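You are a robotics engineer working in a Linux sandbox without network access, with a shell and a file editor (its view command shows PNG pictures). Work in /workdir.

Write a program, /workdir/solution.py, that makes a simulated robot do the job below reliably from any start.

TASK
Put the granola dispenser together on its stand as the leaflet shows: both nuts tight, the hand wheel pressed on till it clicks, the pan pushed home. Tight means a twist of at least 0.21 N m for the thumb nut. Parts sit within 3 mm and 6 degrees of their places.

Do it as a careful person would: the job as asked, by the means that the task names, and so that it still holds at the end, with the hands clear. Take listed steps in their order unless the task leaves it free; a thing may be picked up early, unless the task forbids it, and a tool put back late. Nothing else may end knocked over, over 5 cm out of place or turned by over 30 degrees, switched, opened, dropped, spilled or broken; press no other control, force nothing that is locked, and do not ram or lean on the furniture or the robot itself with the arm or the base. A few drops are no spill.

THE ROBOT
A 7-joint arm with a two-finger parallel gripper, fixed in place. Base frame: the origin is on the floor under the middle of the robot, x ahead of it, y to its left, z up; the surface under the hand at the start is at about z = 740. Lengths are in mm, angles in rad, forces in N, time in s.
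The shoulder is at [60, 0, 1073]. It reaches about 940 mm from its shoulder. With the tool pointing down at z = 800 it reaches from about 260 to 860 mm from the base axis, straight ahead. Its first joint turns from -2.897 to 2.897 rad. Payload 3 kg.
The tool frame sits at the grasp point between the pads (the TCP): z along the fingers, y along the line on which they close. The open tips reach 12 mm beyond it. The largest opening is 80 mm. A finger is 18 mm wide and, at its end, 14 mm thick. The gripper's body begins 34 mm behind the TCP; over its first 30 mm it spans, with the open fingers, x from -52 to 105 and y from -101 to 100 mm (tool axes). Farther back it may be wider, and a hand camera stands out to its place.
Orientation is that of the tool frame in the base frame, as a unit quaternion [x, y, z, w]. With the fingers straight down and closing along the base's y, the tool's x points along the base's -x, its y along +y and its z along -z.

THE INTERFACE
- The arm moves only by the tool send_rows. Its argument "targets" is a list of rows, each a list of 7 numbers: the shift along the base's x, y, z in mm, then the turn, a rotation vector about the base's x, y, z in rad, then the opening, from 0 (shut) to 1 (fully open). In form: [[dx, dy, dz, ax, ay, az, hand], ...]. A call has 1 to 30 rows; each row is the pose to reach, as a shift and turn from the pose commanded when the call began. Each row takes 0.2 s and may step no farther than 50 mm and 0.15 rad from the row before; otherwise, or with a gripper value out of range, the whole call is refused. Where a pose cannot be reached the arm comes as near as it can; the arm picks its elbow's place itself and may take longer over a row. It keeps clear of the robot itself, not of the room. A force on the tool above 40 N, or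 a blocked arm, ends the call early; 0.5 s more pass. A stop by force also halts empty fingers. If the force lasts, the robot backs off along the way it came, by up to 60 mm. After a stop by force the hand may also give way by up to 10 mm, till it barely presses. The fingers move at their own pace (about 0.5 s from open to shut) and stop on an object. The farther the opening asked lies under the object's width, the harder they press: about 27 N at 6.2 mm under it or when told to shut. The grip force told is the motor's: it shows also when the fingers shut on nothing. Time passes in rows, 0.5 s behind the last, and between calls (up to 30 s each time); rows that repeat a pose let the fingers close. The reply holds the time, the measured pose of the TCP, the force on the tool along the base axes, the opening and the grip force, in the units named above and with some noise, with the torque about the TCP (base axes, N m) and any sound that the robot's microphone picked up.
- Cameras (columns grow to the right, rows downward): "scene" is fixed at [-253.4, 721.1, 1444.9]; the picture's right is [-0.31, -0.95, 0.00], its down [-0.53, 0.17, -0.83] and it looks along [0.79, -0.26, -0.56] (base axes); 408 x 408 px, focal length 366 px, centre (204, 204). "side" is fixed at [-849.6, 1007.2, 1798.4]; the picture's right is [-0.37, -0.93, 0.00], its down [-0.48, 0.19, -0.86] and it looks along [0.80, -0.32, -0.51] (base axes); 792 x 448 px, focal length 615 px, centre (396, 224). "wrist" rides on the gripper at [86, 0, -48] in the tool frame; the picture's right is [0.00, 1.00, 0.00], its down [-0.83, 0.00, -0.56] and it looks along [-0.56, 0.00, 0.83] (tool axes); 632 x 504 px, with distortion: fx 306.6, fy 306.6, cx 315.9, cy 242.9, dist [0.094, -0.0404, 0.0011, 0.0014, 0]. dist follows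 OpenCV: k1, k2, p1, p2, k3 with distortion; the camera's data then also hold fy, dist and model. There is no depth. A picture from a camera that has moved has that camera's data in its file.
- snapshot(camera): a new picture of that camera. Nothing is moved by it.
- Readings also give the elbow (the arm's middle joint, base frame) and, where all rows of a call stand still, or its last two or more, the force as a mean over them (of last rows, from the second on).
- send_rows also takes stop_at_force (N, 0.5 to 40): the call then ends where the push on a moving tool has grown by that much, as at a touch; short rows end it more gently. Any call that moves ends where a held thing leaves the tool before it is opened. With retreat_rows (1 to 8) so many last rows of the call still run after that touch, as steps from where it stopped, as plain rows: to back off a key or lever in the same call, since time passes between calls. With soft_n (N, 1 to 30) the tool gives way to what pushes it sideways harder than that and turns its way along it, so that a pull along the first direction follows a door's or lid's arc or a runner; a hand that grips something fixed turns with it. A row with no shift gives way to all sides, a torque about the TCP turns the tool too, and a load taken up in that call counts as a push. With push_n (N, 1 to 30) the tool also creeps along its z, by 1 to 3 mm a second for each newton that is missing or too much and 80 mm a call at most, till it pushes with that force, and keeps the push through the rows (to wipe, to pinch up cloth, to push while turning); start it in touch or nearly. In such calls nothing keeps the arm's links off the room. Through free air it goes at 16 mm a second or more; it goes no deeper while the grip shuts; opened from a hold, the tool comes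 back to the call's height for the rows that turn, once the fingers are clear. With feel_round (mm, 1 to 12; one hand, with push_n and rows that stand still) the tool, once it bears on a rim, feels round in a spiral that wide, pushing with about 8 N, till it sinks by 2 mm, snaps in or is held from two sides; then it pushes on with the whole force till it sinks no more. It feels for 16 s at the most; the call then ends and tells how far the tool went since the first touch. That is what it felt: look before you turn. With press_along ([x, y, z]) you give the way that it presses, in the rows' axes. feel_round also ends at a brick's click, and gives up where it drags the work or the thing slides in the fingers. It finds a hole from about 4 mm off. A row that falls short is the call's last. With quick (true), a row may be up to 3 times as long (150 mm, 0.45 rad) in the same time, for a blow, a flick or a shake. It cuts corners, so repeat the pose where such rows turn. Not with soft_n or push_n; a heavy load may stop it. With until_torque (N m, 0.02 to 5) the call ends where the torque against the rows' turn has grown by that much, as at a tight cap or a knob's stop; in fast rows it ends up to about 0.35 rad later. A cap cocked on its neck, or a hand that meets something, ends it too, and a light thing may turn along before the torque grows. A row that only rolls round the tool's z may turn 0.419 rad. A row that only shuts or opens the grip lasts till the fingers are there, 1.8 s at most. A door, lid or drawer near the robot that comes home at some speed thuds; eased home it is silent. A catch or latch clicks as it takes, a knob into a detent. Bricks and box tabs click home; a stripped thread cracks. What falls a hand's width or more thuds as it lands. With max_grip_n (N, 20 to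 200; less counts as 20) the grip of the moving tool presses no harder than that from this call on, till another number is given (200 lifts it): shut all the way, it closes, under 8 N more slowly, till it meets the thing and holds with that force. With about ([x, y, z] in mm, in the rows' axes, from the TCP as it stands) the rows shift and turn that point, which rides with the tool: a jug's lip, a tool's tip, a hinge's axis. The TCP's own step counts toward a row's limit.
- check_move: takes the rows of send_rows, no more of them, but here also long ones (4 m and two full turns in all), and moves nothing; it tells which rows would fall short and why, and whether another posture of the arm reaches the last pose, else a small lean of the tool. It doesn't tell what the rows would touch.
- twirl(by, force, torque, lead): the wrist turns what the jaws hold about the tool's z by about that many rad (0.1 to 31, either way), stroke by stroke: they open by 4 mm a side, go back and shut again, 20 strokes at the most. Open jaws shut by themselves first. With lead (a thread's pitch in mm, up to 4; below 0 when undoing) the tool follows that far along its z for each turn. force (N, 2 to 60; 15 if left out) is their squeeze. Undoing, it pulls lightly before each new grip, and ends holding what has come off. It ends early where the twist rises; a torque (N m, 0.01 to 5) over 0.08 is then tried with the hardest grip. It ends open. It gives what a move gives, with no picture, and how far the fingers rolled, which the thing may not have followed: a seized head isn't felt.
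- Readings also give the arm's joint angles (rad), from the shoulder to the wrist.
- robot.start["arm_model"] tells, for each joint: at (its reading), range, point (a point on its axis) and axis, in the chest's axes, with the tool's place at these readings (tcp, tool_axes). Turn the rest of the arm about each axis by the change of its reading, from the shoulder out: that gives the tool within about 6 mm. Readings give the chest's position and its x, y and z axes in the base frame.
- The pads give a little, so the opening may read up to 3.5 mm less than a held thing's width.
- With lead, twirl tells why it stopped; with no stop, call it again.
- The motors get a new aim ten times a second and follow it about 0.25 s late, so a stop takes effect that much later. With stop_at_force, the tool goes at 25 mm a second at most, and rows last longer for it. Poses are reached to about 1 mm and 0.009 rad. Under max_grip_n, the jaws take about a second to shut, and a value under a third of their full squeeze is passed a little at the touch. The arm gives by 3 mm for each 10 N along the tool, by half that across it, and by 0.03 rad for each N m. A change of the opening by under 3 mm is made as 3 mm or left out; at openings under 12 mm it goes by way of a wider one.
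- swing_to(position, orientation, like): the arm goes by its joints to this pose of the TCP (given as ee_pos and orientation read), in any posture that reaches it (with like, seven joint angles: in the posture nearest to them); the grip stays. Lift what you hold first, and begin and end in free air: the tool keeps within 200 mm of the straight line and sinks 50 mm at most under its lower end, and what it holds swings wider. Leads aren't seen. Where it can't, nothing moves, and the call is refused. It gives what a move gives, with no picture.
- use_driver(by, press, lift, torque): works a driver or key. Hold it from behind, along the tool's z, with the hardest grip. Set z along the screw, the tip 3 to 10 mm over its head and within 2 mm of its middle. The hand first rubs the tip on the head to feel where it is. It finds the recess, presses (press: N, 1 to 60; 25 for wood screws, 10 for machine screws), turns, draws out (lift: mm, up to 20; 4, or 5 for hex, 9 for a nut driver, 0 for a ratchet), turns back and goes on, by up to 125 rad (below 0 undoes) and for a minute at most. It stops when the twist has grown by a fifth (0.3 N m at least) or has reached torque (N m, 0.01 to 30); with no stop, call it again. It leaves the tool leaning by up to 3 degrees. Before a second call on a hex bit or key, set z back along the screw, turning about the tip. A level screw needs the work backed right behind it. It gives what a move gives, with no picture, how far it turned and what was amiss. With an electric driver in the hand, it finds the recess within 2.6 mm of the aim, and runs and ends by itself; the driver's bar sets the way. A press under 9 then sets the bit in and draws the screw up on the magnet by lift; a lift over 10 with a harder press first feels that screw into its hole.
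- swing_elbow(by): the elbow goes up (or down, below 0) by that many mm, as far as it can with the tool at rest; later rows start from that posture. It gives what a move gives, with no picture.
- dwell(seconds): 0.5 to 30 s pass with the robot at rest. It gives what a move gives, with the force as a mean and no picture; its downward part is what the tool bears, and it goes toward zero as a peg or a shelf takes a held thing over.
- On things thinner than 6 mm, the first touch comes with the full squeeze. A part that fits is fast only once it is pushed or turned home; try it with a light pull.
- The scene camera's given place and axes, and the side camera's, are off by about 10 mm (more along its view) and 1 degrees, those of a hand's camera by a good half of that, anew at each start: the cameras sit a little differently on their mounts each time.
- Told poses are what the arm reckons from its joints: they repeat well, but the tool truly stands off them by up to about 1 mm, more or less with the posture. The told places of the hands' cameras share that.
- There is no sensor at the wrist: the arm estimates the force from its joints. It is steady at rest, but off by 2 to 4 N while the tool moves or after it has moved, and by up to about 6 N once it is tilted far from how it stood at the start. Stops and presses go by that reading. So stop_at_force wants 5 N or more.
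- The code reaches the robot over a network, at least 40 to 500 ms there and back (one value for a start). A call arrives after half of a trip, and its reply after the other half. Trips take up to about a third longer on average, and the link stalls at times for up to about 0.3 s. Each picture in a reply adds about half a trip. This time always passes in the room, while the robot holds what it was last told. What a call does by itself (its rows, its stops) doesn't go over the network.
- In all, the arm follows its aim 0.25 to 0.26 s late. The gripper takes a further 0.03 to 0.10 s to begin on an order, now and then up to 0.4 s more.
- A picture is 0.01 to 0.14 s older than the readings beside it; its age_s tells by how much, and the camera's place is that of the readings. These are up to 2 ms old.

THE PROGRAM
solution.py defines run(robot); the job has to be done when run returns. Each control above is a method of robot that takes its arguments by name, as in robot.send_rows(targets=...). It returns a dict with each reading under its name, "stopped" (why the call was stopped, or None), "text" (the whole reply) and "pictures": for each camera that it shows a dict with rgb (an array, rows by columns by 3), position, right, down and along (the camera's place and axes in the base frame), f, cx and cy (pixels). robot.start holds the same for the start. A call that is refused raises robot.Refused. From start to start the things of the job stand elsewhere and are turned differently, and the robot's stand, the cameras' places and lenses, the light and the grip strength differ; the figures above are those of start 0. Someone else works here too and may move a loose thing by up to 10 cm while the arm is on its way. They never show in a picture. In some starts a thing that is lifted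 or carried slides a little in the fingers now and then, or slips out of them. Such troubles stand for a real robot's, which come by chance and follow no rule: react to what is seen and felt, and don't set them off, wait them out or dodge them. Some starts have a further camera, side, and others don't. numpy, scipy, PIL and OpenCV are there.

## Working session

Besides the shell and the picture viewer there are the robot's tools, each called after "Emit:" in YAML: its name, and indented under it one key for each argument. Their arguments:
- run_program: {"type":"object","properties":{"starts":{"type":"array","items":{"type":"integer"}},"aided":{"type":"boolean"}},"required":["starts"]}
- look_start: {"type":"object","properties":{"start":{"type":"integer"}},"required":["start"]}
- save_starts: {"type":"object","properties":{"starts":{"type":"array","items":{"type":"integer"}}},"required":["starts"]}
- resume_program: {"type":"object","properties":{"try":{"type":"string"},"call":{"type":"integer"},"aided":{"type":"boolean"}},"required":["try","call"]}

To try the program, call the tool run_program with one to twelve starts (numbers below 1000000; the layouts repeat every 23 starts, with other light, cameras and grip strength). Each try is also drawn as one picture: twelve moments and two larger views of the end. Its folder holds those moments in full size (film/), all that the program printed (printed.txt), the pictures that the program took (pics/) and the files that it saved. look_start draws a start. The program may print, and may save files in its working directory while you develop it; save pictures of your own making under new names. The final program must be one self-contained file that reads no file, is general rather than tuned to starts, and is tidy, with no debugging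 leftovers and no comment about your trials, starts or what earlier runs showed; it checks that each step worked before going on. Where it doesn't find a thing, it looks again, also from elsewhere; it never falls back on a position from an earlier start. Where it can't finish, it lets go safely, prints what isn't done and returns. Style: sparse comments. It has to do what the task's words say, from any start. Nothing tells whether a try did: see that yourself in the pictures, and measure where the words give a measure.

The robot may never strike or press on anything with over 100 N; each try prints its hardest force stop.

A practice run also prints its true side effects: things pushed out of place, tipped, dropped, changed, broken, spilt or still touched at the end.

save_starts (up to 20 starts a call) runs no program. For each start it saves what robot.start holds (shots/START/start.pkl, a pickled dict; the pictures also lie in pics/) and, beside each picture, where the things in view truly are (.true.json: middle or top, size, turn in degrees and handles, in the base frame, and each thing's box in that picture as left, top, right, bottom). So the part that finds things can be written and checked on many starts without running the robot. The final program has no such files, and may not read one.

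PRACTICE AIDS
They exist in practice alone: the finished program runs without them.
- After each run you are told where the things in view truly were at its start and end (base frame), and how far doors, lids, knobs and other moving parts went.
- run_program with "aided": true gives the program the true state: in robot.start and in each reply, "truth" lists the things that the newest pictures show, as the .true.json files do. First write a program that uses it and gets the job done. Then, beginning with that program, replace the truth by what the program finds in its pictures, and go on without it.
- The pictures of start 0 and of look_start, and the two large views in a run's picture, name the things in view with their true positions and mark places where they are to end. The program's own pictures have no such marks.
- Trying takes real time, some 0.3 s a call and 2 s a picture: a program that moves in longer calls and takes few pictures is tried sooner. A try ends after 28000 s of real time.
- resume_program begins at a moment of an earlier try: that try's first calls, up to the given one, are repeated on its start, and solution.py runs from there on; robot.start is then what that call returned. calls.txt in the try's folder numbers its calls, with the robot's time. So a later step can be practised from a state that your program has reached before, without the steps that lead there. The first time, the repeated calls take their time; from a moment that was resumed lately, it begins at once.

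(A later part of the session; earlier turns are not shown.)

```bash
cd /workdir && cat src/a_head.py src/b_solid.py src/c_parts.py
```

```text
"""Assembles the granola dispenser in the order of its leaflet. Lengths are in mm."""
from contextlib import suppress
from copy import copy
from functools import cache, cached_property
from itertools import product, tee

import cv2
import numpy as np
from scipy import ndimage
from scipy.spatial import ConvexHull
from scipy.spatial.transform import Rotation

TABLE = 740.0
X, Y, Z = np.eye(3)


# ---------------------------------------------------------------- frames

def unit(v):
    v = np.asarray(v, float)
    return v / np.maximum(np.linalg.norm(v, axis=-1, keepdims=True), 1e-12)


def shift(x=0.0, y=0.0, z=0.0):
    T = np.eye(4)
    T[:3, 3] = x, y, z
    return T


def turn(vector):
    T = np.eye(4)
    T[:3, :3] = cv2.Rodrigues(np.asarray(vector, float))[0]
    return T


def nudge(six):
    return shift(*six[:3]) @ turn(six[3:6])


def level(x, y, z, yaw):
    return shift(x, y, z) @ turn(Z * yaw)


def inv(T):
    I = np.eye(4)
    I[:3, :3] = T[:3, :3].T
    I[:3, 3] = -T[:3, :3].T @ T[:3, 3]
    return I


def apply(T, points):
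    return np.asarray(points, float) @ T[:3, :3].T + T[:3, 3]


def rotvec(T):
    return Rotation.from_matrix(T[:3, :3]).as_rotvec()


def yaw_of(T):
    return np.arctan2(T[1, 0], T[0, 0])


def wrap(angle):
    return (angle + np.pi) % (2 * np.pi) - np.pi


def gap(A, B):
    """Distance and angle between two poses."""
    return np.linalg.norm(A[:3, 3] - B[:3, 3]), np.linalg.norm(rotvec(inv(A) @ B))


# ---------------------------------------------------------------- solids

def line_points(a, b, step):
    n = max(1, int(np.linalg.norm(b - a) / step + 0.37))
    points = a + (np.arange(n)[:, None] + 0.5) / n * (b - a)
    return points, np.tile(unit(b - a), (n, 1))


def circle_points(r, z, step):
    n = max(12, int(2 * np.pi * r / step))
    a = np.arange(n) * 2 * np.pi / n
    return np.c_[r * np.cos(a), r * np.sin(a), np.full(n, z)], np.c_[-np.sin(a), np.cos(a), np.zeros(n)]


class Box:
    drawn = False

    def __init__(self, xs, ys, zs, colour, frame=np.eye(4)):
        self.lo, self.hi = np.sort(np.array([xs, ys, zs], float)).T
        self.colour, self.frame, self.lines = colour, frame, {}

    def edges(self, eye, step):
        if step not in self.lines:
            self.lines[step] = []
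            for k in range(3):
                for u in (self.lo, self.hi):
                    for v in (self.lo, self.hi):
                        a = self.lo.copy()
                        a[k - 1], a[k - 2] = u[k - 1], v[k - 2]
                        b = a.copy()
                        b[k] = self.hi[k]
                        self.lines[step].append(line_points(a, b, step))
        return self.lines[step]

    def cast(self, eye, rays):
        rays = np.where(np.abs(rays) < 1e-9, 1e-9, rays)
        a, b = (self.lo - eye) / rays, (self.hi - eye) / rays
        near = np.minimum(a, b)
        t = near.max(1)
        t[(t > np.maximum(a, b).min(1)) | (t < 0)] = np.inf
        return t, np.eye(3)[near.argmax(1)]

    def distance(self, points):
        out = np.maximum(self.lo - points, points - self.hi)
        return np.linalg.norm(np.maximum(out, 0), axis=1) + np.minimum(out.max(1), 0)


class Lathe:
    """A profile of (radius, z) turned about z."""
    drawn = False

    def __init__(self, profile, colour, frame=np.eye(4)):
        self.profile, self.colour, self.frame = np.array(profile, float), colour, frame
        self.lo = np.array([-1, -1, 0]) * self.profile[:, 0].max() + Z * self.profile[:, 1].min()
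        self.hi = np.array([1, 1, 0]) * self.profile[:, 0].max() + Z * self.profile[:, 1].max()

    def segments(self):
        return zip(self.profile[:-1], self.profile[1:])

    def edges(self, eye, step):
        found = [circle_points(r, z, step) for r, z in self.profile if r > 0]
        for (r0, z0), (r1, z1) in self.segments():
            if abs(z1 - z0) > 2:
                c = (r0 + (r1 - r0) / (z1 - z0) * (eye[2] - z0)) / max(np.hypot(*eye[:2]), 1e-6)
                for side in (-1, 1) if abs(c) < 1 else ():
                    a = np.arctan2(eye[1], eye[0]) + side * np.arccos(c)
                    out = np.array([np.cos(a), np.sin(a), 0])
                    found.append(line_points(out * r0 + Z * z0, out * r1 + Z * z1, step))
        return found

    def cast(self, eye, rays):
        best, normal = np.full(len(rays), np.inf), np.zeros((len(rays), 3))
        with np.errstate(all='ignore'):
            for (r0, z0), (r1, z1) in self.segments():
                if abs(z1 - z0) < 0.1:
                    roots = [(z0 - eye[2]) / rays[:, 2]]
                else:
                    slope = (r1 - r0) / (z1 - z0)
                    r = r0 + slope * (eye[2] - z0)
                    a = rays[:, 0] ** 2 + rays[:, 1] ** 2 - (slope * rays[:, 2]) ** 2
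                    b = rays[:, :2] @ eye[:2] - r * slope * rays[:, 2]
                    root = np.sqrt(b * b - a * (eye[:2] @ eye[:2] - r * r))
                    roots = [(-b - root) / a, (-b + root) / a]
                for t in roots:
                    p = eye + t[:, None] * rays
                    r = np.hypot(p[:, 0], p[:, 1])
                    if len(roots) == 1:
                        hit = (r - r0) * (r - r1) <= 0
                    else:
                        hit = (p[:, 2] - z0) * (p[:, 2] - z1) <= 0
                    hit &= (t > 0) & (t < best)
                    best[hit] = t[hit]
                    normal[hit] = unit(np.c_[p[hit, :2] / r[hit, None] * (z1 - z0), np.full(hit.sum(), r0 - r1)])
        return best, normal

    def distance(self, points):
        p = np.c_[np.hypot(points[:, 0], points[:, 1]), points[:, 2]]
        best, inside = np.full(len(p), np.inf), np.zeros(len(p), bool)
        for a, b in self.segments():
            t = np.clip((p - a) @ (b - a) / ((b - a) @ (b - a)), 0, 1)
            best = np.minimum(best, np.linalg.norm(p - a - t[:, None] * (b - a), axis=1))
            if a[1] != b[1]:
                r = a[0] + (p[:, 1] - a[1]) * (b[0] - a[0]) / (b[1] - a[1])
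                inside ^= ((a[1] > p[:, 1]) != (b[1] > p[:, 1])) & (p[:, 0] < r)
        return np.where(inside, -best, best)


class Hole:
    """The rim of a bore: an edge that hides nothing."""
    drawn = True

    def __init__(self, x, y, z, r):
        self.r, self.frame = r, shift(x, y, z)

    def edges(self, eye, step):
        return [circle_points(self.r, 0, step)]


def rod(r, z0, z1, colour, frame=np.eye(4)):
    return Lathe([(0, z0), (r, z0), (r, z1), (0, z1)], colour, frame)


def walls(xs, ys, zs, thick, colour):
    return [Box((xs[0], xs[0] + thick), ys, zs, colour), Box((xs[1] - thick, xs[1]), ys, zs, colour),
            Box(xs, (ys[0], ys[0] + thick), zs, colour), Box(xs, (ys[1] - thick, ys[1]), zs, colour)]


def moved(solids, T):
    copies = [copy(solid) for solid in solids]
    for solid in copies:
        solid.frame = T @ solid.frame
    return copies


def cast(things, eye, rays):
    """Depth, normal and colour where the rays first meet one of the (solids, pose) pairs."""
    depth, normal = np.full(len(rays), np.inf), np.zeros((len(rays), 3))
    colour = np.full(len(rays), 'table', dtype='U8')
    for solids, T in things:
        for solid in solids:
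            if solid.drawn:
                continue
            F = T @ solid.frame
            to_middle = apply(F, (solid.lo + solid.hi) / 2) - eye
            near = np.flatnonzero(to_middle @ to_middle - (rays @ to_middle) ** 2
                                  < np.sum((solid.hi - solid.lo) ** 2) / 4 + 1)
            if len(near):
                t, n = solid.cast(apply(inv(F), eye), rays[near] @ F[:3, :3])
                hit = t < depth[near]
                depth[near[hit]], normal[near[hit]], colour[near[hit]] = t[hit], n[hit] @ F[:3, :3].T, solid.colour
    return depth, normal, colour


def edge_points(solids, eye, step):
    points, tangents, drawn = [], [], []
    for solid in solids:
        for p, t in solid.edges(apply(inv(solid.frame), eye), step):
            points.append(apply(solid.frame, p))
            tangents.append(t @ solid.frame[:3, :3].T)
            drawn.append(np.full(len(p), solid.drawn))
    return np.vstack(points), np.vstack(tangents), np.concatenate(drawn)


def visible_edges(solids, eye, step, others=()):
    """Points and tangents of the edges seen from the eye; all in the frame of the solids."""
    points, tangents, drawn = edge_points(solids, eye, step)
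    own, n = [(solids, np.eye(4))], len(points)
    reach = np.linalg.norm(points - eye, axis=1)
    across = unit(np.cross(tangents, points - eye))
    rays = unit(np.vstack([points, points + 0.3 * across, points - 0.3 * across]) - eye)
    depth, normal, _ = cast(own, eye, rays)
    depth, normal = np.minimum(depth, 1e5).reshape(3, n), normal.reshape(3, n, 3)
    sharp = (np.abs(depth[1] - depth[2]) > 3) | (np.abs(np.sum(normal[1] * normal[2], 1)) < 0.85)
    keep = (depth[0] > reach - 1) & (depth[1:].min(0) > reach - 7) & (sharp | drawn)
    keep &= np.abs(np.sum(tangents * rays[:n], 1)) < 0.97
    keep = np.flatnonzero(keep)
    for side in (-1.5, 1.5) if others else ():
        hidden = cast(others, eye, unit(points[keep] + side * across[keep] - eye))[0] < reach[keep] - 2
        keep = keep[~hidden]
    return points[keep], tangents[keep]


# ---------------------------------------------------------------- the parts
# Each frame lies under the part's middle; the stand's x points to its right, its y to its back.

BASE_TOP, SHELF_TOP, STUD_X, STUD_TOP = 7.5, 114.4, 64.0, 183.0
SLOT_X, SLOT_Y, SLOT_TOP, COLUMN_Y = -89.0, -62.0, 23.5, 54.0
PADDLE_AXIS, SHAFT_END = 21.0, 52.0


def both(a):
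    return -a, a


def stand_solids():
    solids = [Box((-123.6, 94.3), (-75.3, 77.3), (0, BASE_TOP), 'grey'),
              Box(both(79.9), (-32.5, 71.7), (104.7, SHELF_TOP), 'grey'), Hole(0, 0, SHELF_TOP, 19.8),
              Box(both(44.6), (COLUMN_Y, 71.5), (BASE_TOP, 104.7), 'orange')]
    solids += walls((SLOT_X - 29.7, SLOT_X + 29.7), (SLOT_Y - 6.3, SLOT_Y + 6.3), (BASE_TOP, SLOT_TOP), 3.85, 'black')
    for k in (-1, 1):
        solids += [rod(3.9, SHELF_TOP, STUD_TOP, 'steel', shift(k * STUD_X)),
                   Box((k * 46, k * 50.8), (-49.1, COLUMN_Y), (BASE_TOP, 13.9), 'black')]
    return solids


def housing_solids():
    solids = []
    for k in (-1, 1):
        wall = (k * 25.6, k * 29)
        solids += [Box((k * 26.1, k * 29.4), both(29), (0, 44), 'white'), Box(both(29.4), wall, (0, 30.2), 'white'),
                   Box((6.8, 29.4), wall, (0, 44), 'white'), Box((-6.8, -29.4), wall, (0, 44), 'white'),
                   Box((k * 53.8, k * 74.4), both(10.3), (0, 44), 'white'), Hole(k * STUD_X, 0, 44, 4.8),
                   Box((k * 29.4, k * 53.8), both(4), (0, 19), 'white')]
    return solids


def cover_solids():
    solids = [Box(both(29.3), both(29), (0, 23.1), 'white'), Hole(0, 0, 23.1, 18.7),
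              Lathe([(28.8, 23.1), (28.8, 40), (24.4, 40), (24.4, 23.1), (28.8, 23.1)], 'white')]
    for k in (-1, 1):
        solids += [Box((k * 29.3, k * 74.8), both(9.9), (0, 7.6), 'white'), Hole(k * STUD_X, 0, 7.6, 4.8)]
    return solids


def paddle_solids():
    axis = shift(z=PADDLE_AXIS) @ turn(X * np.pi / 2)
    return [rod(6, -31, SHAFT_END, 'steel', axis), rod(8.7, -23.7, 23.7, 'red', axis)] + [
        Box(both(23.2), both(1.3), both(23.7), 'red', axis @ turn(Z * k * np.pi / 3)) for k in range(3)]


def tube(profile, colour):
    return [Lathe(profile + profile[:1], colour)]


SOLIDS = {
    'stand': stand_solids(),
    'leaflet': [Box(both(210), (0, 3), (0, 297), 'white', turn(X * -0.5))],
    'spout': tube([(15.8, 0), (18.5, 0), (18.5, 26.8), (24, 26.8), (24, 40), (21.3, 40), (15.8, 26.8)], 'steel'),
    'housing': housing_solids(),
    'paddle': paddle_solids(),
    'cover': cover_solids(),
    'nut': tube([(4.2, 0), (8, 0), (8, 4.5), (14.2, 4.5), (14.2, 14), (13.3, 15), (4.2, 15)], 'steel'),
    'wheel': [Lathe([(0, 0), (10.9, 0), (10.9, 9.5), (18.3, 9.5), (18.3, 21), (16.4, 23.5), (3, 25.2), (0, 25.5)], 'black')],
    'collar': tube([(20.5, 0), (23.1, 0), (23.1, 13.9), (28.5, 13.9), (28.5, 23), (21.8, 23), (20.5, 21.4)], 'green'),
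    'hopper': [Lathe([(19.4, 0), (19.4, 21.3), (52, 47.8), (52, 111.8), (51.9, 111.8), (51.9, 47.9),
                      (19.3, 21.4), (19.3, 0), (19.4, 0)], 'clear'), Hole(0, 0, 111.8, 52)],
    'drainer': [Box(both(42), both(42), (0, 22.2), 'wood')],
    'lid': [Lathe([(0, 0), (46.3, 0), (46.3, 7.6), (54, 7.6), (54, 10.8), (10.9, 15.4), (0, 15.4)], 'black'),
            rod(10.9, 15.4, 32, 'orange')],
    'tag': [Box(both(25), both(2), (0, 40), 'yellow')],
    'block': [Box(both(35), both(18), (0, 13.2), 'wood')],
    'pan': walls(both(45), both(50), (0, 13), 2.5, 'steel') + [
        Box(both(45), both(50), (0, 2), 'steel'), Box(both(13), (-69.6, -50), (2.2, 14.5), 'black')],
}

ROUND = ('spout', 'nut', 'wheel', 'collar', 'hopper', 'lid')
REPEATS = {'housing': 2, 'cover': 2, 'tag': 2, 'block': 2, 'drainer': 4}

# How far from upright a part that has fallen may come to rest, in degrees about its x.
TIPS = {'spout': (78, 180), 'nut': (36, 90, 180), 'wheel': (52, 90, 180), 'collar': (69, 90, 180),
        'hopper': (12, 24, 36, 46, 56, 68, 79, 90, 180), 'tag': (20, 45, 70, 90), 'housing': (90, 180),
        'cover': (90, 180), 'paddle': (-65,), 'lid': (154, 180), 'pan': (90, 180)}

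# The tag and the hopper wait in wooden blocks, this far above the table.
HOLDERS = {'tag': 'block', 'hopper': 'drainer'}
PERCH = {'tag': 4.0, 'hopper': 3.0}
SOUGHT = {holder: SOLIDS[holder] + moved(SOLIDS[part], shift(z=PERCH[part])) for part, holder in HOLDERS.items()}


def kind(name):
    return name.split()[-1]


@cache
def corners(name):
    return edge_points(SOLIDS[kind(name)], Z * 1e4, 1.5)[0]


def middle(name):
    return (corners(name).min(0) + corners(name).max(0)) / 2 * Z


def lowest(name, pose):
    return apply(pose, corners(name))[:, 2].min()


def lying(name, tip, axis=X):
    """A part tipped by this angle, resting on z = 0 with its middle over the origin."""
    T = turn(axis * tip) @ shift(*-middle(name))
    return shift(z=-lowest(name, T)) @ T


def finger_solids(opening):
    """The fingers in the tool's frame, a little oversize."""
    solids = []
    for k in (-1, 1):
        at = shift(y=k * opening / 2)
        solids += [Box(both(9.5), (0, k * 15), (-6, 12), 'hand', at),
                   Box(both(11), (k * 4, k * 16), (-44, 0), 'hand', at @ shift(z=-3) @ turn(X * k * 0.36)),
                   Box(both(11), (0, k * 27), (-45, -28), 'hand', at)]
    return solids
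```

```bash
cd /workdir && cat src/d_view.py src/e_fit.py src/e_seek.py
```

```text
# ---------------------------------------------------------------- pictures

def camera_pose(picture):
    T = shift(*picture['position'])
    u, _, v = np.linalg.svd(np.array([picture['right'], picture['down'], picture['along']], float).T)
    T[:3, :3] = u @ v
    return T


class View:
    """A picture of the hand camera, with the poses of the camera and the tool."""

    def __init__(self, picture, tool_pose, camera, opening):
        self.rgb, self.tool, self.camera, self.opening = picture['rgb'], tool_pose, camera, opening
        self.image, self.maps = self.rgb.astype(np.float32), {}
        self.focal = np.array([picture['f'], picture.get('fy', picture['f'])])
        self.centre = np.array([picture['cx'], picture['cy']])
        self.dist = np.array(picture.get('dist', np.zeros(5)), float)

    def place_camera(self, camera):
        self.camera = camera
        self.__dict__.pop('fingers', None)

    def project(self, points):
        """Pixels of points given in the camera's frame."""
        z = np.maximum(points[..., 2], 1.0)
        x, y = np.clip(points[..., 0] / z, -1.4, 1.4), np.clip(points[..., 1] / z, -1.2, 1.2)
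        k1, k2, p1, p2, k3 = self.dist
        r2 = x * x + y * y
        radial = 1 + r2 * (k1 + r2 * (k2 + r2 * k3))
        uv = np.stack([x * radial + 2 * p1 * x * y + p2 * (r2 + 2 * x * x),
                       y * radial + p1 * (r2 + 2 * y * y) + 2 * p2 * x * y], -1)
        return uv * self.focal + self.centre - 0.5

    def inside(self, uv, margin=6):
        return np.all((uv > margin) & (uv < np.array(self.rgb.shape[1::-1]) - 1 - margin), -1)

    def normals(self, points, tangents):
        uv = self.project(points)
        along = unit(self.project(points + 0.2 * tangents) - uv)
        return uv, np.stack([-along[..., 1], along[..., 0]], -1)

    @cached_property
    def fingers(self):
        """The pixels that the fingers cover."""
        mask = np.zeros(self.rgb.shape[:2], np.uint8)
        for box in finger_solids(self.opening):
            corners = np.array(list(product(*zip(box.lo, box.hi))))
            uv = self.project(apply(inv(self.camera) @ self.tool @ box.frame, corners))
            cv2.fillConvexPoly(mask, cv2.convexHull(np.round(uv).astype(np.int32)), 1)
        return cv2.dilate(mask, np.ones((5, 5))) > 0

    @cached_property
    def edge_maps(self):
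        """How near each pixel lies to an edge, for eight directions of the edge's normal."""
        log = cv2.GaussianBlur(np.log(self.image + 50), (0, 0), 0.9)
        gx, gy = (cv2.Sobel(log, cv2.CV_32F, k, 1 - k) for k in (1, 0))
        maps = []
        for a in np.arange(8) * np.pi / 8:
            across = np.linalg.norm(gx * np.cos(a) + gy * np.sin(a), axis=2)
            along = np.linalg.norm(gy * np.cos(a) - gx * np.sin(a), axis=2)
            edge = np.clip((across - 1.5 * along - 0.06) / 0.3, 0, 1).astype(np.float32)
            maps.append(cv2.GaussianBlur(cv2.dilate(edge, np.ones((3, 3))), (0, 0), 1.3))
        return np.array(maps)

    def find_edges(self, uv, normal, reach):
        """Offset along each normal to the likeliest edge, and that edge's strength."""
        s = np.arange(-reach - 3, reach + 3.1, 0.5)
        along = np.c_[normal[:, 1], -normal[:, 0]]
        profile = 0
        for k in (-1.5, 0, 1.5):
            at = ((uv + k * along)[:, None] + s[:, None] * normal[:, None]).astype(np.float32)
            profile = profile + cv2.remap(self.image, at[..., 0], at[..., 1], cv2.INTER_CUBIC,
                                          borderMode=cv2.BORDER_REPLICATE) / 3
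        slope = ndimage.gaussian_filter1d(profile, 1.3, axis=1, order=1, mode='nearest') * 2
        g = np.linalg.norm(slope, axis=2) / (profile.mean((1, 2))[:, None] + 60) * 160
        peak = (g[:, 1:-1] >= g[:, :-2]) & (g[:, 1:-1] > g[:, 2:]) & (np.abs(s[1:-1]) <= reach)
        merit = peak * np.minimum(g[:, 1:-1], 12 + 0.2 * g[:, 1:-1]) * np.exp(-(s[1:-1] / reach) ** 2 * 1.5)
        i, rows = merit.argmax(1) + 1, np.arange(len(uv))
        a, b, c = g[rows, i - 1], g[rows, i], g[rows, i + 1]
        offset = s[i] + 0.25 * np.clip((a - c) / np.minimum(a - 2 * b + c, -1e-6), -1, 1)
        return offset, np.where(merit.max(1) > 0, b, 0)


# ---------------------------------------------------------------- fitting shapes to pictures

ON_TABLE = np.array([8, 8, 0.3, 0.002, 0.002, 0.15])
LOOSE = np.array([8, 8, 8, 0.15, 0.15, 0.15])
IN_HAND = np.array([1.5, 1.5, 1.5, 0.02, 0.02, 0.02])
SEATED = np.array([1, 1, 1, 0.02, 0.02, 0.02])
FIXED = np.array([0.4, 0.4, 0.25, 0.0005, 0.0005, 0.002])


def outline(solids, pose, view, camera, others, step):
    """The visible edges of a thing: their points, pixels and normals in the picture."""
    to_camera = inv(camera) @ pose
    points, tangents = visible_edges(solids, inv(to_camera)[:3, 3], step, [(s, inv(pose) @ T) for s, T in others])
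    uv, normal = view.normals(apply(to_camera, points), tangents @ to_camera[:3, :3].T)
    seen = view.inside(uv) & (apply(to_camera, points)[:, 2] > 20)
    seen[seen] = ~view.fingers[tuple(np.round(uv[seen]).astype(int).T[::-1])]
    return points[seen], uv[seen], normal[seen]


def fit(solids, guess, views, spread, others=(), reaches=(6, 4, 2.5, 2), step=3.0, play=None):
    """The pose that lays a thing's edges on those in the pictures, and the share of them that is found there.

    spread is the doubt about the guess, in the thing's frame. With play, the doubt about the camera's
    mount, the views' cameras are corrected as well.
    """
    weight = 1 / np.r_[spread, np.full(6, 1e-6) if play is None else play] ** 2
    state, cameras = np.zeros(12), [view.camera for view in views]
    for reach in reaches:
        pose, rows = guess @ nudge(state[:6]), []
        for view, camera in zip(views, cameras):
            camera = camera @ nudge(state[6:])
            points, uv, normal = outline(solids, pose, view, camera, others, step)
            if len(points) < 4:
                continue
            to_camera = inv(camera) @ pose
            seen = apply(to_camera, points)
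            slope = np.stack([np.sum((view.project(seen + 0.01 * e) - uv) * normal, 1) for e in (X, Y, Z)], 1) * 100
            own = slope @ to_camera[:3, :3]
            rows.append(np.c_[own, np.cross(points, own), -slope, -np.cross(seen, slope),
                              np.transpose(view.find_edges(uv, normal, reach))])
        if not rows:
            return guess, 0.0
        rows = np.vstack(rows)
        coarse = np.maximum(1, 0.28 * np.linalg.norm(rows[:, :3], axis=1))
        J, offset, strength = rows[:, :12] / coarse[:, None], rows[:, 12] / coarse, rows[:, 13]
        change = np.zeros(12)
        for _ in range(8):
            w = np.clip((strength - 1.5) / 6, 0, 1) / (1 + ((offset - J @ change) / (reach / 4)) ** 2)
            change = np.linalg.solve(J.T @ (J * w[:, None]) + np.diag(weight), J.T @ (w * offset) - weight * state)
        state += change
    if play is not None:
        for view in views:
            view.place_camera(view.camera @ nudge(state[6:]))
    found = (np.abs(offset - J @ change) < 0.9) & (strength > 2.5)
    return guess @ nudge(state[:6]), found.sum() / (len(found) + 6)


# ---------------------------------------------------------------- finding things

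# Log red/green, log blue/green and log brightness against the table's: means, then spreads.
COLOURS = {
    'table': (0, 0, 0, 0.035, 0.045, 0.45), 'red': (1.15, 0.1, -1.25, 0.42, 0.18, 0.9),
    'yellow': (0.28, -0.76, -0.15, 0.11, 0.25, 0.65), 'wood': (0.26, -0.05, -0.3, 0.075, 0.11, 0.55),
    'green': (-0.45, -0.26, -0.8, 0.12, 0.13, 0.9), 'white': (0.08, 0.16, 0.05, 0.055, 0.075, 0.6),
    'black': (0.07, 0.2, -1.55, 0.09, 0.1, 0.42), 'orange': (0.55, -0.38, -0.6, 0.13, 0.18, 0.8),
    'steel': (0.04, 0.2, -0.4, 0.07, 0.1, 1.1), 'grey': (0.03, 0.22, -0.72, 0.055, 0.065, 0.42),
    'clear': (-0.01, 0.1, -0.27, 0.08, 0.1, 0.45),
}

# The patch by which a thing is spotted: colour, height and radius.
MARKS = {
    'stand': ('grey', 40, 70), 'spout': ('steel', 35, 22), 'housing': ('white', 28, 42), 'paddle': ('red', 25, 20),
    'cover': ('white', 22, 38), 'nut': ('steel', 13, 12), 'wheel': ('black', 20, 16), 'collar': ('green', 20, 26),
    'drainer': ('wood', 18, 36), 'lid': ('black', 11, 45), 'block': ('yellow', 26, 20), 'pan': ('steel', 5, 40),
    'hopper': ('clear', 52, 52), 'tag': ('yellow', 10, 22),
}


def tints(rgb):
    log = np.log(rgb + 4) - 0.35 * np.log(275 - rgb)
    return np.stack([log[..., 0] - log[..., 1], log[..., 2] - log[..., 1], log[..., 1]], -1)


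def likeness(tint, colour):
    mean, spread = np.split(np.array(COLOURS[colour]), 2)
    return np.exp(-0.5 * np.sum(((tint - mean) / spread) ** 2, -1))


def pixels(view, points):
    uv = view.project(apply(inv(view.camera), points))
    u, v = np.clip(np.round(uv).astype(int), 0, np.array(view.rgb.shape[1::-1]) - 1).T
    return u.T, v.T, view.inside(uv, 2)


def unhidden(view, points, others):
    eye = view.camera[:3, 3]
    u, v, seen = pixels(view, points)
    seen &= ~view.fingers[v, u]
    seen[seen] = cast(others, eye, unit(points[seen] - eye))[0] > np.linalg.norm(points[seen] - eye, axis=1)
    return seen


def colour_marks(solids, pose, view, others, table, offsets=np.zeros((1, 3))):
    """For points on a thing, shifted by each offset: how far the picture has their colour and not the table's."""
    box = np.vstack([apply(s.frame, [s.lo, s.hi]) for s in solids if not s.drawn])
    aims = apply(pose, np.random.default_rng(0).uniform(box.min(0), box.max(0), (200, 3)))
    eye = view.camera[:3, 3]
    rays = unit(aims - eye)
    depth, _, colour = cast([(solids, pose)], eye, rays)
    points, colour = eye + rays[depth < np.inf] * depth[depth < np.inf, None], colour[depth < np.inf]
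    seen, marks = unhidden(view, points, others), [np.zeros((len(offsets), 3))]
    for name in set(colour[seen]):
        u, v, _ = pixels(view, points[seen & (colour == name)] + offsets[:, None])
        marks.append(table.colour_map(view, name)[v, u])
    return np.hstack(marks)


def judge(solids, guess, views, others, table, spread=ON_TABLE, **options):
    """Fits a thing, and marks the fit from 0 to 1 by edges and colours. The spread is in the room's axes."""
    place = shift(*guess[:3, 3])
    pose, share = fit(moved(solids, inv(place) @ guess), place, views, spread, others, **options)
    pose = pose @ inv(place) @ guess
    colours = np.hstack([colour_marks(solids, pose, view, others, table) for view in views]).mean()
    return pose, share * min(1, colours / 0.55)


class Tabletop:
    """The table's tint in the hand camera, and its outline."""

    def __init__(self, views):
        self.tint = np.median(np.vstack([tints(view.image[:250:4, ::4]).reshape(-1, 3) for view in views]), 0)
        grid = np.mgrid[-600:1400:8, -1200:1200:8, 0:1][..., 0].transpose(1, 2, 0) + Z * TABLE
        bare = np.zeros(grid.shape[:2], bool)
        for view in views:
            u, v, seen = pixels(view, grid)
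            bare |= seen & (likeness(tints(cv2.blur(view.image, (5, 5))[v, u]) - self.tint, 'table') > 0.08)
        labels, _ = ndimage.label(ndimage.binary_opening(bare, iterations=3))
        largest = labels == np.bincount(labels[labels > 0]).argmax()
        self.sides = ConvexHull(grid[largest][:, :2]).equations

    def margin(self, points):
        return -np.max(points[..., :2] @ self.sides[:, :2].T + self.sides[:, 2], -1)

    def colour_map(self, view, colour):
        if colour not in view.maps:
            tint = tints(view.image) - self.tint
            like = likeness(tint, colour)
            view.maps[colour] = like / (like + 0.05 + (colour != 'clear') * likeness(tint, 'table'))
        return view.maps[colour]


def spots(kind, views, others, table, centre, radius, count):
    """The places on the table with most of a thing's colour, each with the view that shows it best."""
    colour, height, size = MARKS[kind]
    step = max(4, size / 5)
    span = np.arange(-radius, radius + step, step)
    grid = np.stack(np.meshgrid(span + centre[0], span + centre[1], [TABLE + height]), -1)[:, :, 0]
    points, votes, weights = grid.reshape(-1, 3), [], []
    for view in views:
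        u, v, seen = pixels(view, points)
        eye = view.camera[:3, 3]
        ground = eye + (points - eye) * (eye[2] - TABLE) / (eye[2] - TABLE - height)
        seen[seen] = table.margin(ground[seen]) > 12
        seen[seen] = unhidden(view, ground[seen], others)
        tint = tints(view.image[v, u]) - table.tint
        like = likeness(tint, colour)
        vote = like / (like + 0.15 + likeness(tint, 'table')) * seen
        inner, outer, share = (ndimage.gaussian_filter(a.reshape(grid.shape[:2]), k * size / step, mode='constant')
                               for a, k in ((vote, 0.55), (vote, 1.6), (seen * 1.0, 0.7)))
        votes.append(inner - 0.8 * outer)
        weights.append(share ** 3 / np.linalg.norm(grid - view.camera[:3, 3], axis=2))
    score, found = np.max(votes, 0), []
    while len(found) < count and score.max() > 0.03:
        p = np.unravel_index(score.argmax(), score.shape)
        found.append((np.r_[grid[p][:2], TABLE], views[np.argmax([w[p] for w in weights])]))
        score[np.linalg.norm(grid - grid[p], axis=2) < size + 10] = 0
    return found


def ledges(name, views, others, stand):
    """Places all over the stand's base and shelf, each with a view that shows it."""
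    _, height, size = MARKS[name]
    found = []
    for box in SOLIDS['stand'][:2]:
        xs, ys = (np.linspace(a + 12, b - 12, int((b - a) / (1.2 * size + 12)) + 1) for a, b in zip(box.lo, box.hi[:2]))
        points = apply(stand, list(product(xs, ys, box.hi[2:])))
        seen = np.array([unhidden(view, points + height * Z, others) for view in views])
        found += [(point, views[shown.argmax()]) for point, shown in zip(points, seen.T) if shown.any()]
    return found


def lattice(span, pitch, u=X, v=Y):
    line = np.linspace(-span, span, 2 * int(span / pitch) + 1)
    return (line[:, None, None] * u + line[:, None] * v).reshape(-1, 3)


def ranked(solids, views, others, table, poses, offsets, step):
    """The poses, each at its best offset, by how well their edges and colours meet the pictures'."""
    found = []
    for pose in poses:
        score = 0
        for view in views:
            points, _, normal = outline(solids, pose, view, view.camera, others, step)
            u, v, seen = pixels(view, apply(pose, points) + offsets[:, None])
            way = np.round(np.arctan2(normal[:, 1], normal[:, 0]) / np.pi * 8).astype(int) % 8
            score += (view.edge_maps[way, v, u] * seen).sum(1) / (seen.sum(1) + 8)
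            score += colour_marks(solids, pose, view, others, table, offsets).mean(1)
        found.append((score.max(), shift(*offsets[score.argmax()]) @ pose))
    return [pose for _, pose in sorted(found, key=lambda f: -f[0])]


def rough_poses(solids, view, others, table, spot, span, rests):
    poses = [shift(*spot) @ rest for rest in rests]
    return ranked(solids, [view], others, table, poses, lattice(span, max(2.5, span / 9)), max(4, span / 5))


def rests_of(name, fallen=False):
    """The ways in which a thing may rest on the table."""
    ways = [(0, X)] + [(tip, X) for tip in TIPS.get(name, ()) * fallen] + [(90, Y)] * (fallen and name in ('tag', 'pan'))
    rests = []
    for tip, axis in ways:
        step = min(0.2, 5.5 / MARKS[name][2]) + 0.1 * (tip != 0)
        yaws = [0] if name in ROUND else np.arange(0, 2 * np.pi / REPEATS.get(name, 1), step)
        yaws = np.arange(0, 2 * np.pi, step) if tip % 180 else yaws
        rests += [turn(Z * yaw) @ lying(name, np.radians(tip), axis) for yaw in yaws]
    return rests


def seek_in_hand(solids, view, others, table, in_hand):
    """How a part lies in the fingers, where it may have slid or pivoted, and the share of its edges found."""
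    def refined(guess):
        return fit(solids, guess, [view], IN_HAND, others, (10, 6, 4, 3, 2), 1.5)

    fits = [refined(view.tool @ in_hand)]
    if fits[0][1] < 0.7:
        poses = [view.tool @ turn(Y * a) @ in_hand for a in np.arange(-0.5, 0.51, 0.025)]
        offsets = lattice(12, 0.9, view.tool[:3, 0], view.tool[:3, 2])
        fits += map(refined, ranked(solids, [view], others, table, poses, offsets, 3)[:5])
    pose, share = max(fits, key=lambda f: f[1] + 0.05 * (f is fits[0]) - 0.5 * gap(f[0], view.tool @ in_hand)[1])
    return inv(view.tool) @ pose, share


def seek_edge_on(view, table, in_hand):
    """How far the tag has slid in the fingers. Held by its faces, it shows only where its yellow strip ends."""
    tag = view.tool @ in_hand
    eye = apply(inv(tag), view.camera[:3, 3])
    ahead = unit((middle('tag') - eye) * [1, 0, 1])
    aside = np.cross(Y, ahead)
    slopes = np.arange(-0.6, 0.6, 0.001)
    u, v, _ = pixels(view, apply(tag, eye * [1, 0, 1] + (ahead + slopes[:, None] * aside) * np.linalg.norm(middle('tag') - eye)))
    tint = tints(cv2.blur(view.image, (3, 3))[v, u]) - table.tint
    runs, count = ndimage.label(ndimage.binary_closing(tint[:, 0] - tint[:, 1] > 0.5, iterations=25))
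    if not count:
        return in_hand
    ends = slopes[runs == np.bincount(runs[runs > 0]).argmax()][[0, -1]]
    slides = lattice(14, 0.2, X, Z)
    rays = slides[:, None] + np.array(list(product(both(25), [0], (0, 40)))) - eye
    seen = (rays @ aside) / (rays @ ahead)
    misfit = np.hypot(seen.min(1) - ends[0], seen.max(1) - ends[1]) + 0.001 * np.linalg.norm(slides, axis=1)
    return in_hand @ shift(*slides[misfit.argmin()]) if misfit.min() < 0.025 else in_hand


def top_up(pose, views):
    """The tag's pose, turned so that its printed half is its top."""
    band = np.mgrid[-20:21:1.5, 0:1, 26:33][:, :, 0].T
    over = shift(*middle('tag')) @ turn(Y * np.pi) @ shift(*-middle('tag'))

    def contrast(T, view):
        facing = unit(apply(inv(T), view.camera[:3, 3]))[1]
        u, v, _ = pixels(view, apply(T, band + 2 * np.sign(facing) * Y))
        return np.abs(np.diff(view.image[v, u, 1])).mean() * abs(facing)

    return max(pose, pose @ over, key=lambda T: sum(contrast(T, view) for view in views))


def seek(name, views, others, table, places, rests):
    """The best pose of a thing near one of the places, and a mark from 0 to 1 for it."""
    solids, size = SOUGHT.get(name, SOLIDS[name]), MARKS[name][2]
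    best, best_mark = None, 0.0
    for spot, view in places:
        for guess in rough_poses(solids, view, others, table, spot, 0.7 * size + 6, rests)[:3]:
            pose, mark = judge(solids, guess, views, others, table, step=max(3, size / 14))
            if mark > best_mark and clearance(placed(pose, body_balls(solids)), others, 0, 0) > -4:
                best, best_mark = pose, mark
        if best_mark > 0.7:
            break
    return best, best_mark


def seek_closely(name, views, others, table, poses):
    """As seek, in close views of a part that is near one of the poses, but may lean or lie on something."""
    solids, size = SOLIDS[name], MARKS[name][2]
    pitch = max(2, size / 12)
    offsets = np.vstack([lattice(5 * pitch, pitch) + Z * z for z in np.arange(0, 24, pitch)])
    best = 0, None, 0.0
    guesses = ranked(solids, views, others, table, poses, offsets, max(3, size / 6))
    upright = [guess for guess in guesses[6:] if guess[2, 2] > 0.999]
    for guess in guesses[:6] + upright[:2]:
        for spread, lift, bonus in ((LOOSE, 0, 0), (ON_TABLE, TABLE - lowest(name, guess), 0.04)):
            if lift > -5:
                pose, mark = judge(solids, shift(z=lift) @ guess, views, others, table, spread,
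                                   reaches=(12, 8, 5, 3, 2, 2), step=max(1.5, size / 16))
                # Of two poses that fit alike, the one that accounts for more edges is the true one.
                edges = sum(len(outline(solids, pose, view, view.camera, others, 3)[0]) for view in views)
                best = max(best, ((mark + bonus) * edges ** 0.25, pose, mark + bonus), key=lambda f: f[0])
    return best[1:]


def seek_leaflet(views, stand, table):
    """The leaflet's board is an obstacle behind the work. It is brighter just inside its border than outside."""
    board = SOLIDS['leaflet'][0]
    half, along, up = board.hi[0], np.linspace(-1, 1, 17), np.linspace(15, 120, 4)
    inner, outer = (apply(board.frame, [(half * a, 0, -k) for a in along]
                          + [(side * (half + k), 0, h) for side in (-1, 1) for h in up]) for k in (-7, 7))
    offsets = np.mgrid[-500:500:10, 60:400:7, 0:1].reshape(3, -1).T
    offsets = offsets[table.margin(apply(stand, offsets)) > 20]
    lights = [np.log(cv2.blur(view.image.min(2), (3, 3)) + 20) for view in views]
    found = []
    for yaw in np.arange(-0.4, 0.41, 0.04):
        contrast, seen = 0, 1e-6
        for view, light in zip(views, lights):
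            (u, v, a), (s, t, b) = (pixels(view, apply(stand, apply(turn(Z * yaw), p) + offsets[:, None]))
                                    for p in (inner, outer))
            clear = a & b & ~view.fingers[v, u] & ~view.fingers[t, s]
            contrast, seen = contrast + np.clip(light[v, u] - light[t, s], -0.3, 0.3) * clear, seen + clear
        score = np.mean(contrast / seen, 1)
        found.append((score.max(), stand @ level(*offsets[score.argmax()], yaw)))
    fits = [fit(SOLIDS['leaflet'], guess, views, ON_TABLE, [(SOLIDS['stand'], stand)], (8, 5, 3), 8)
            for _, guess in sorted(found, key=lambda f: -f[0])[:5]]
    return max(fits, key=lambda f: f[1])[0]
```

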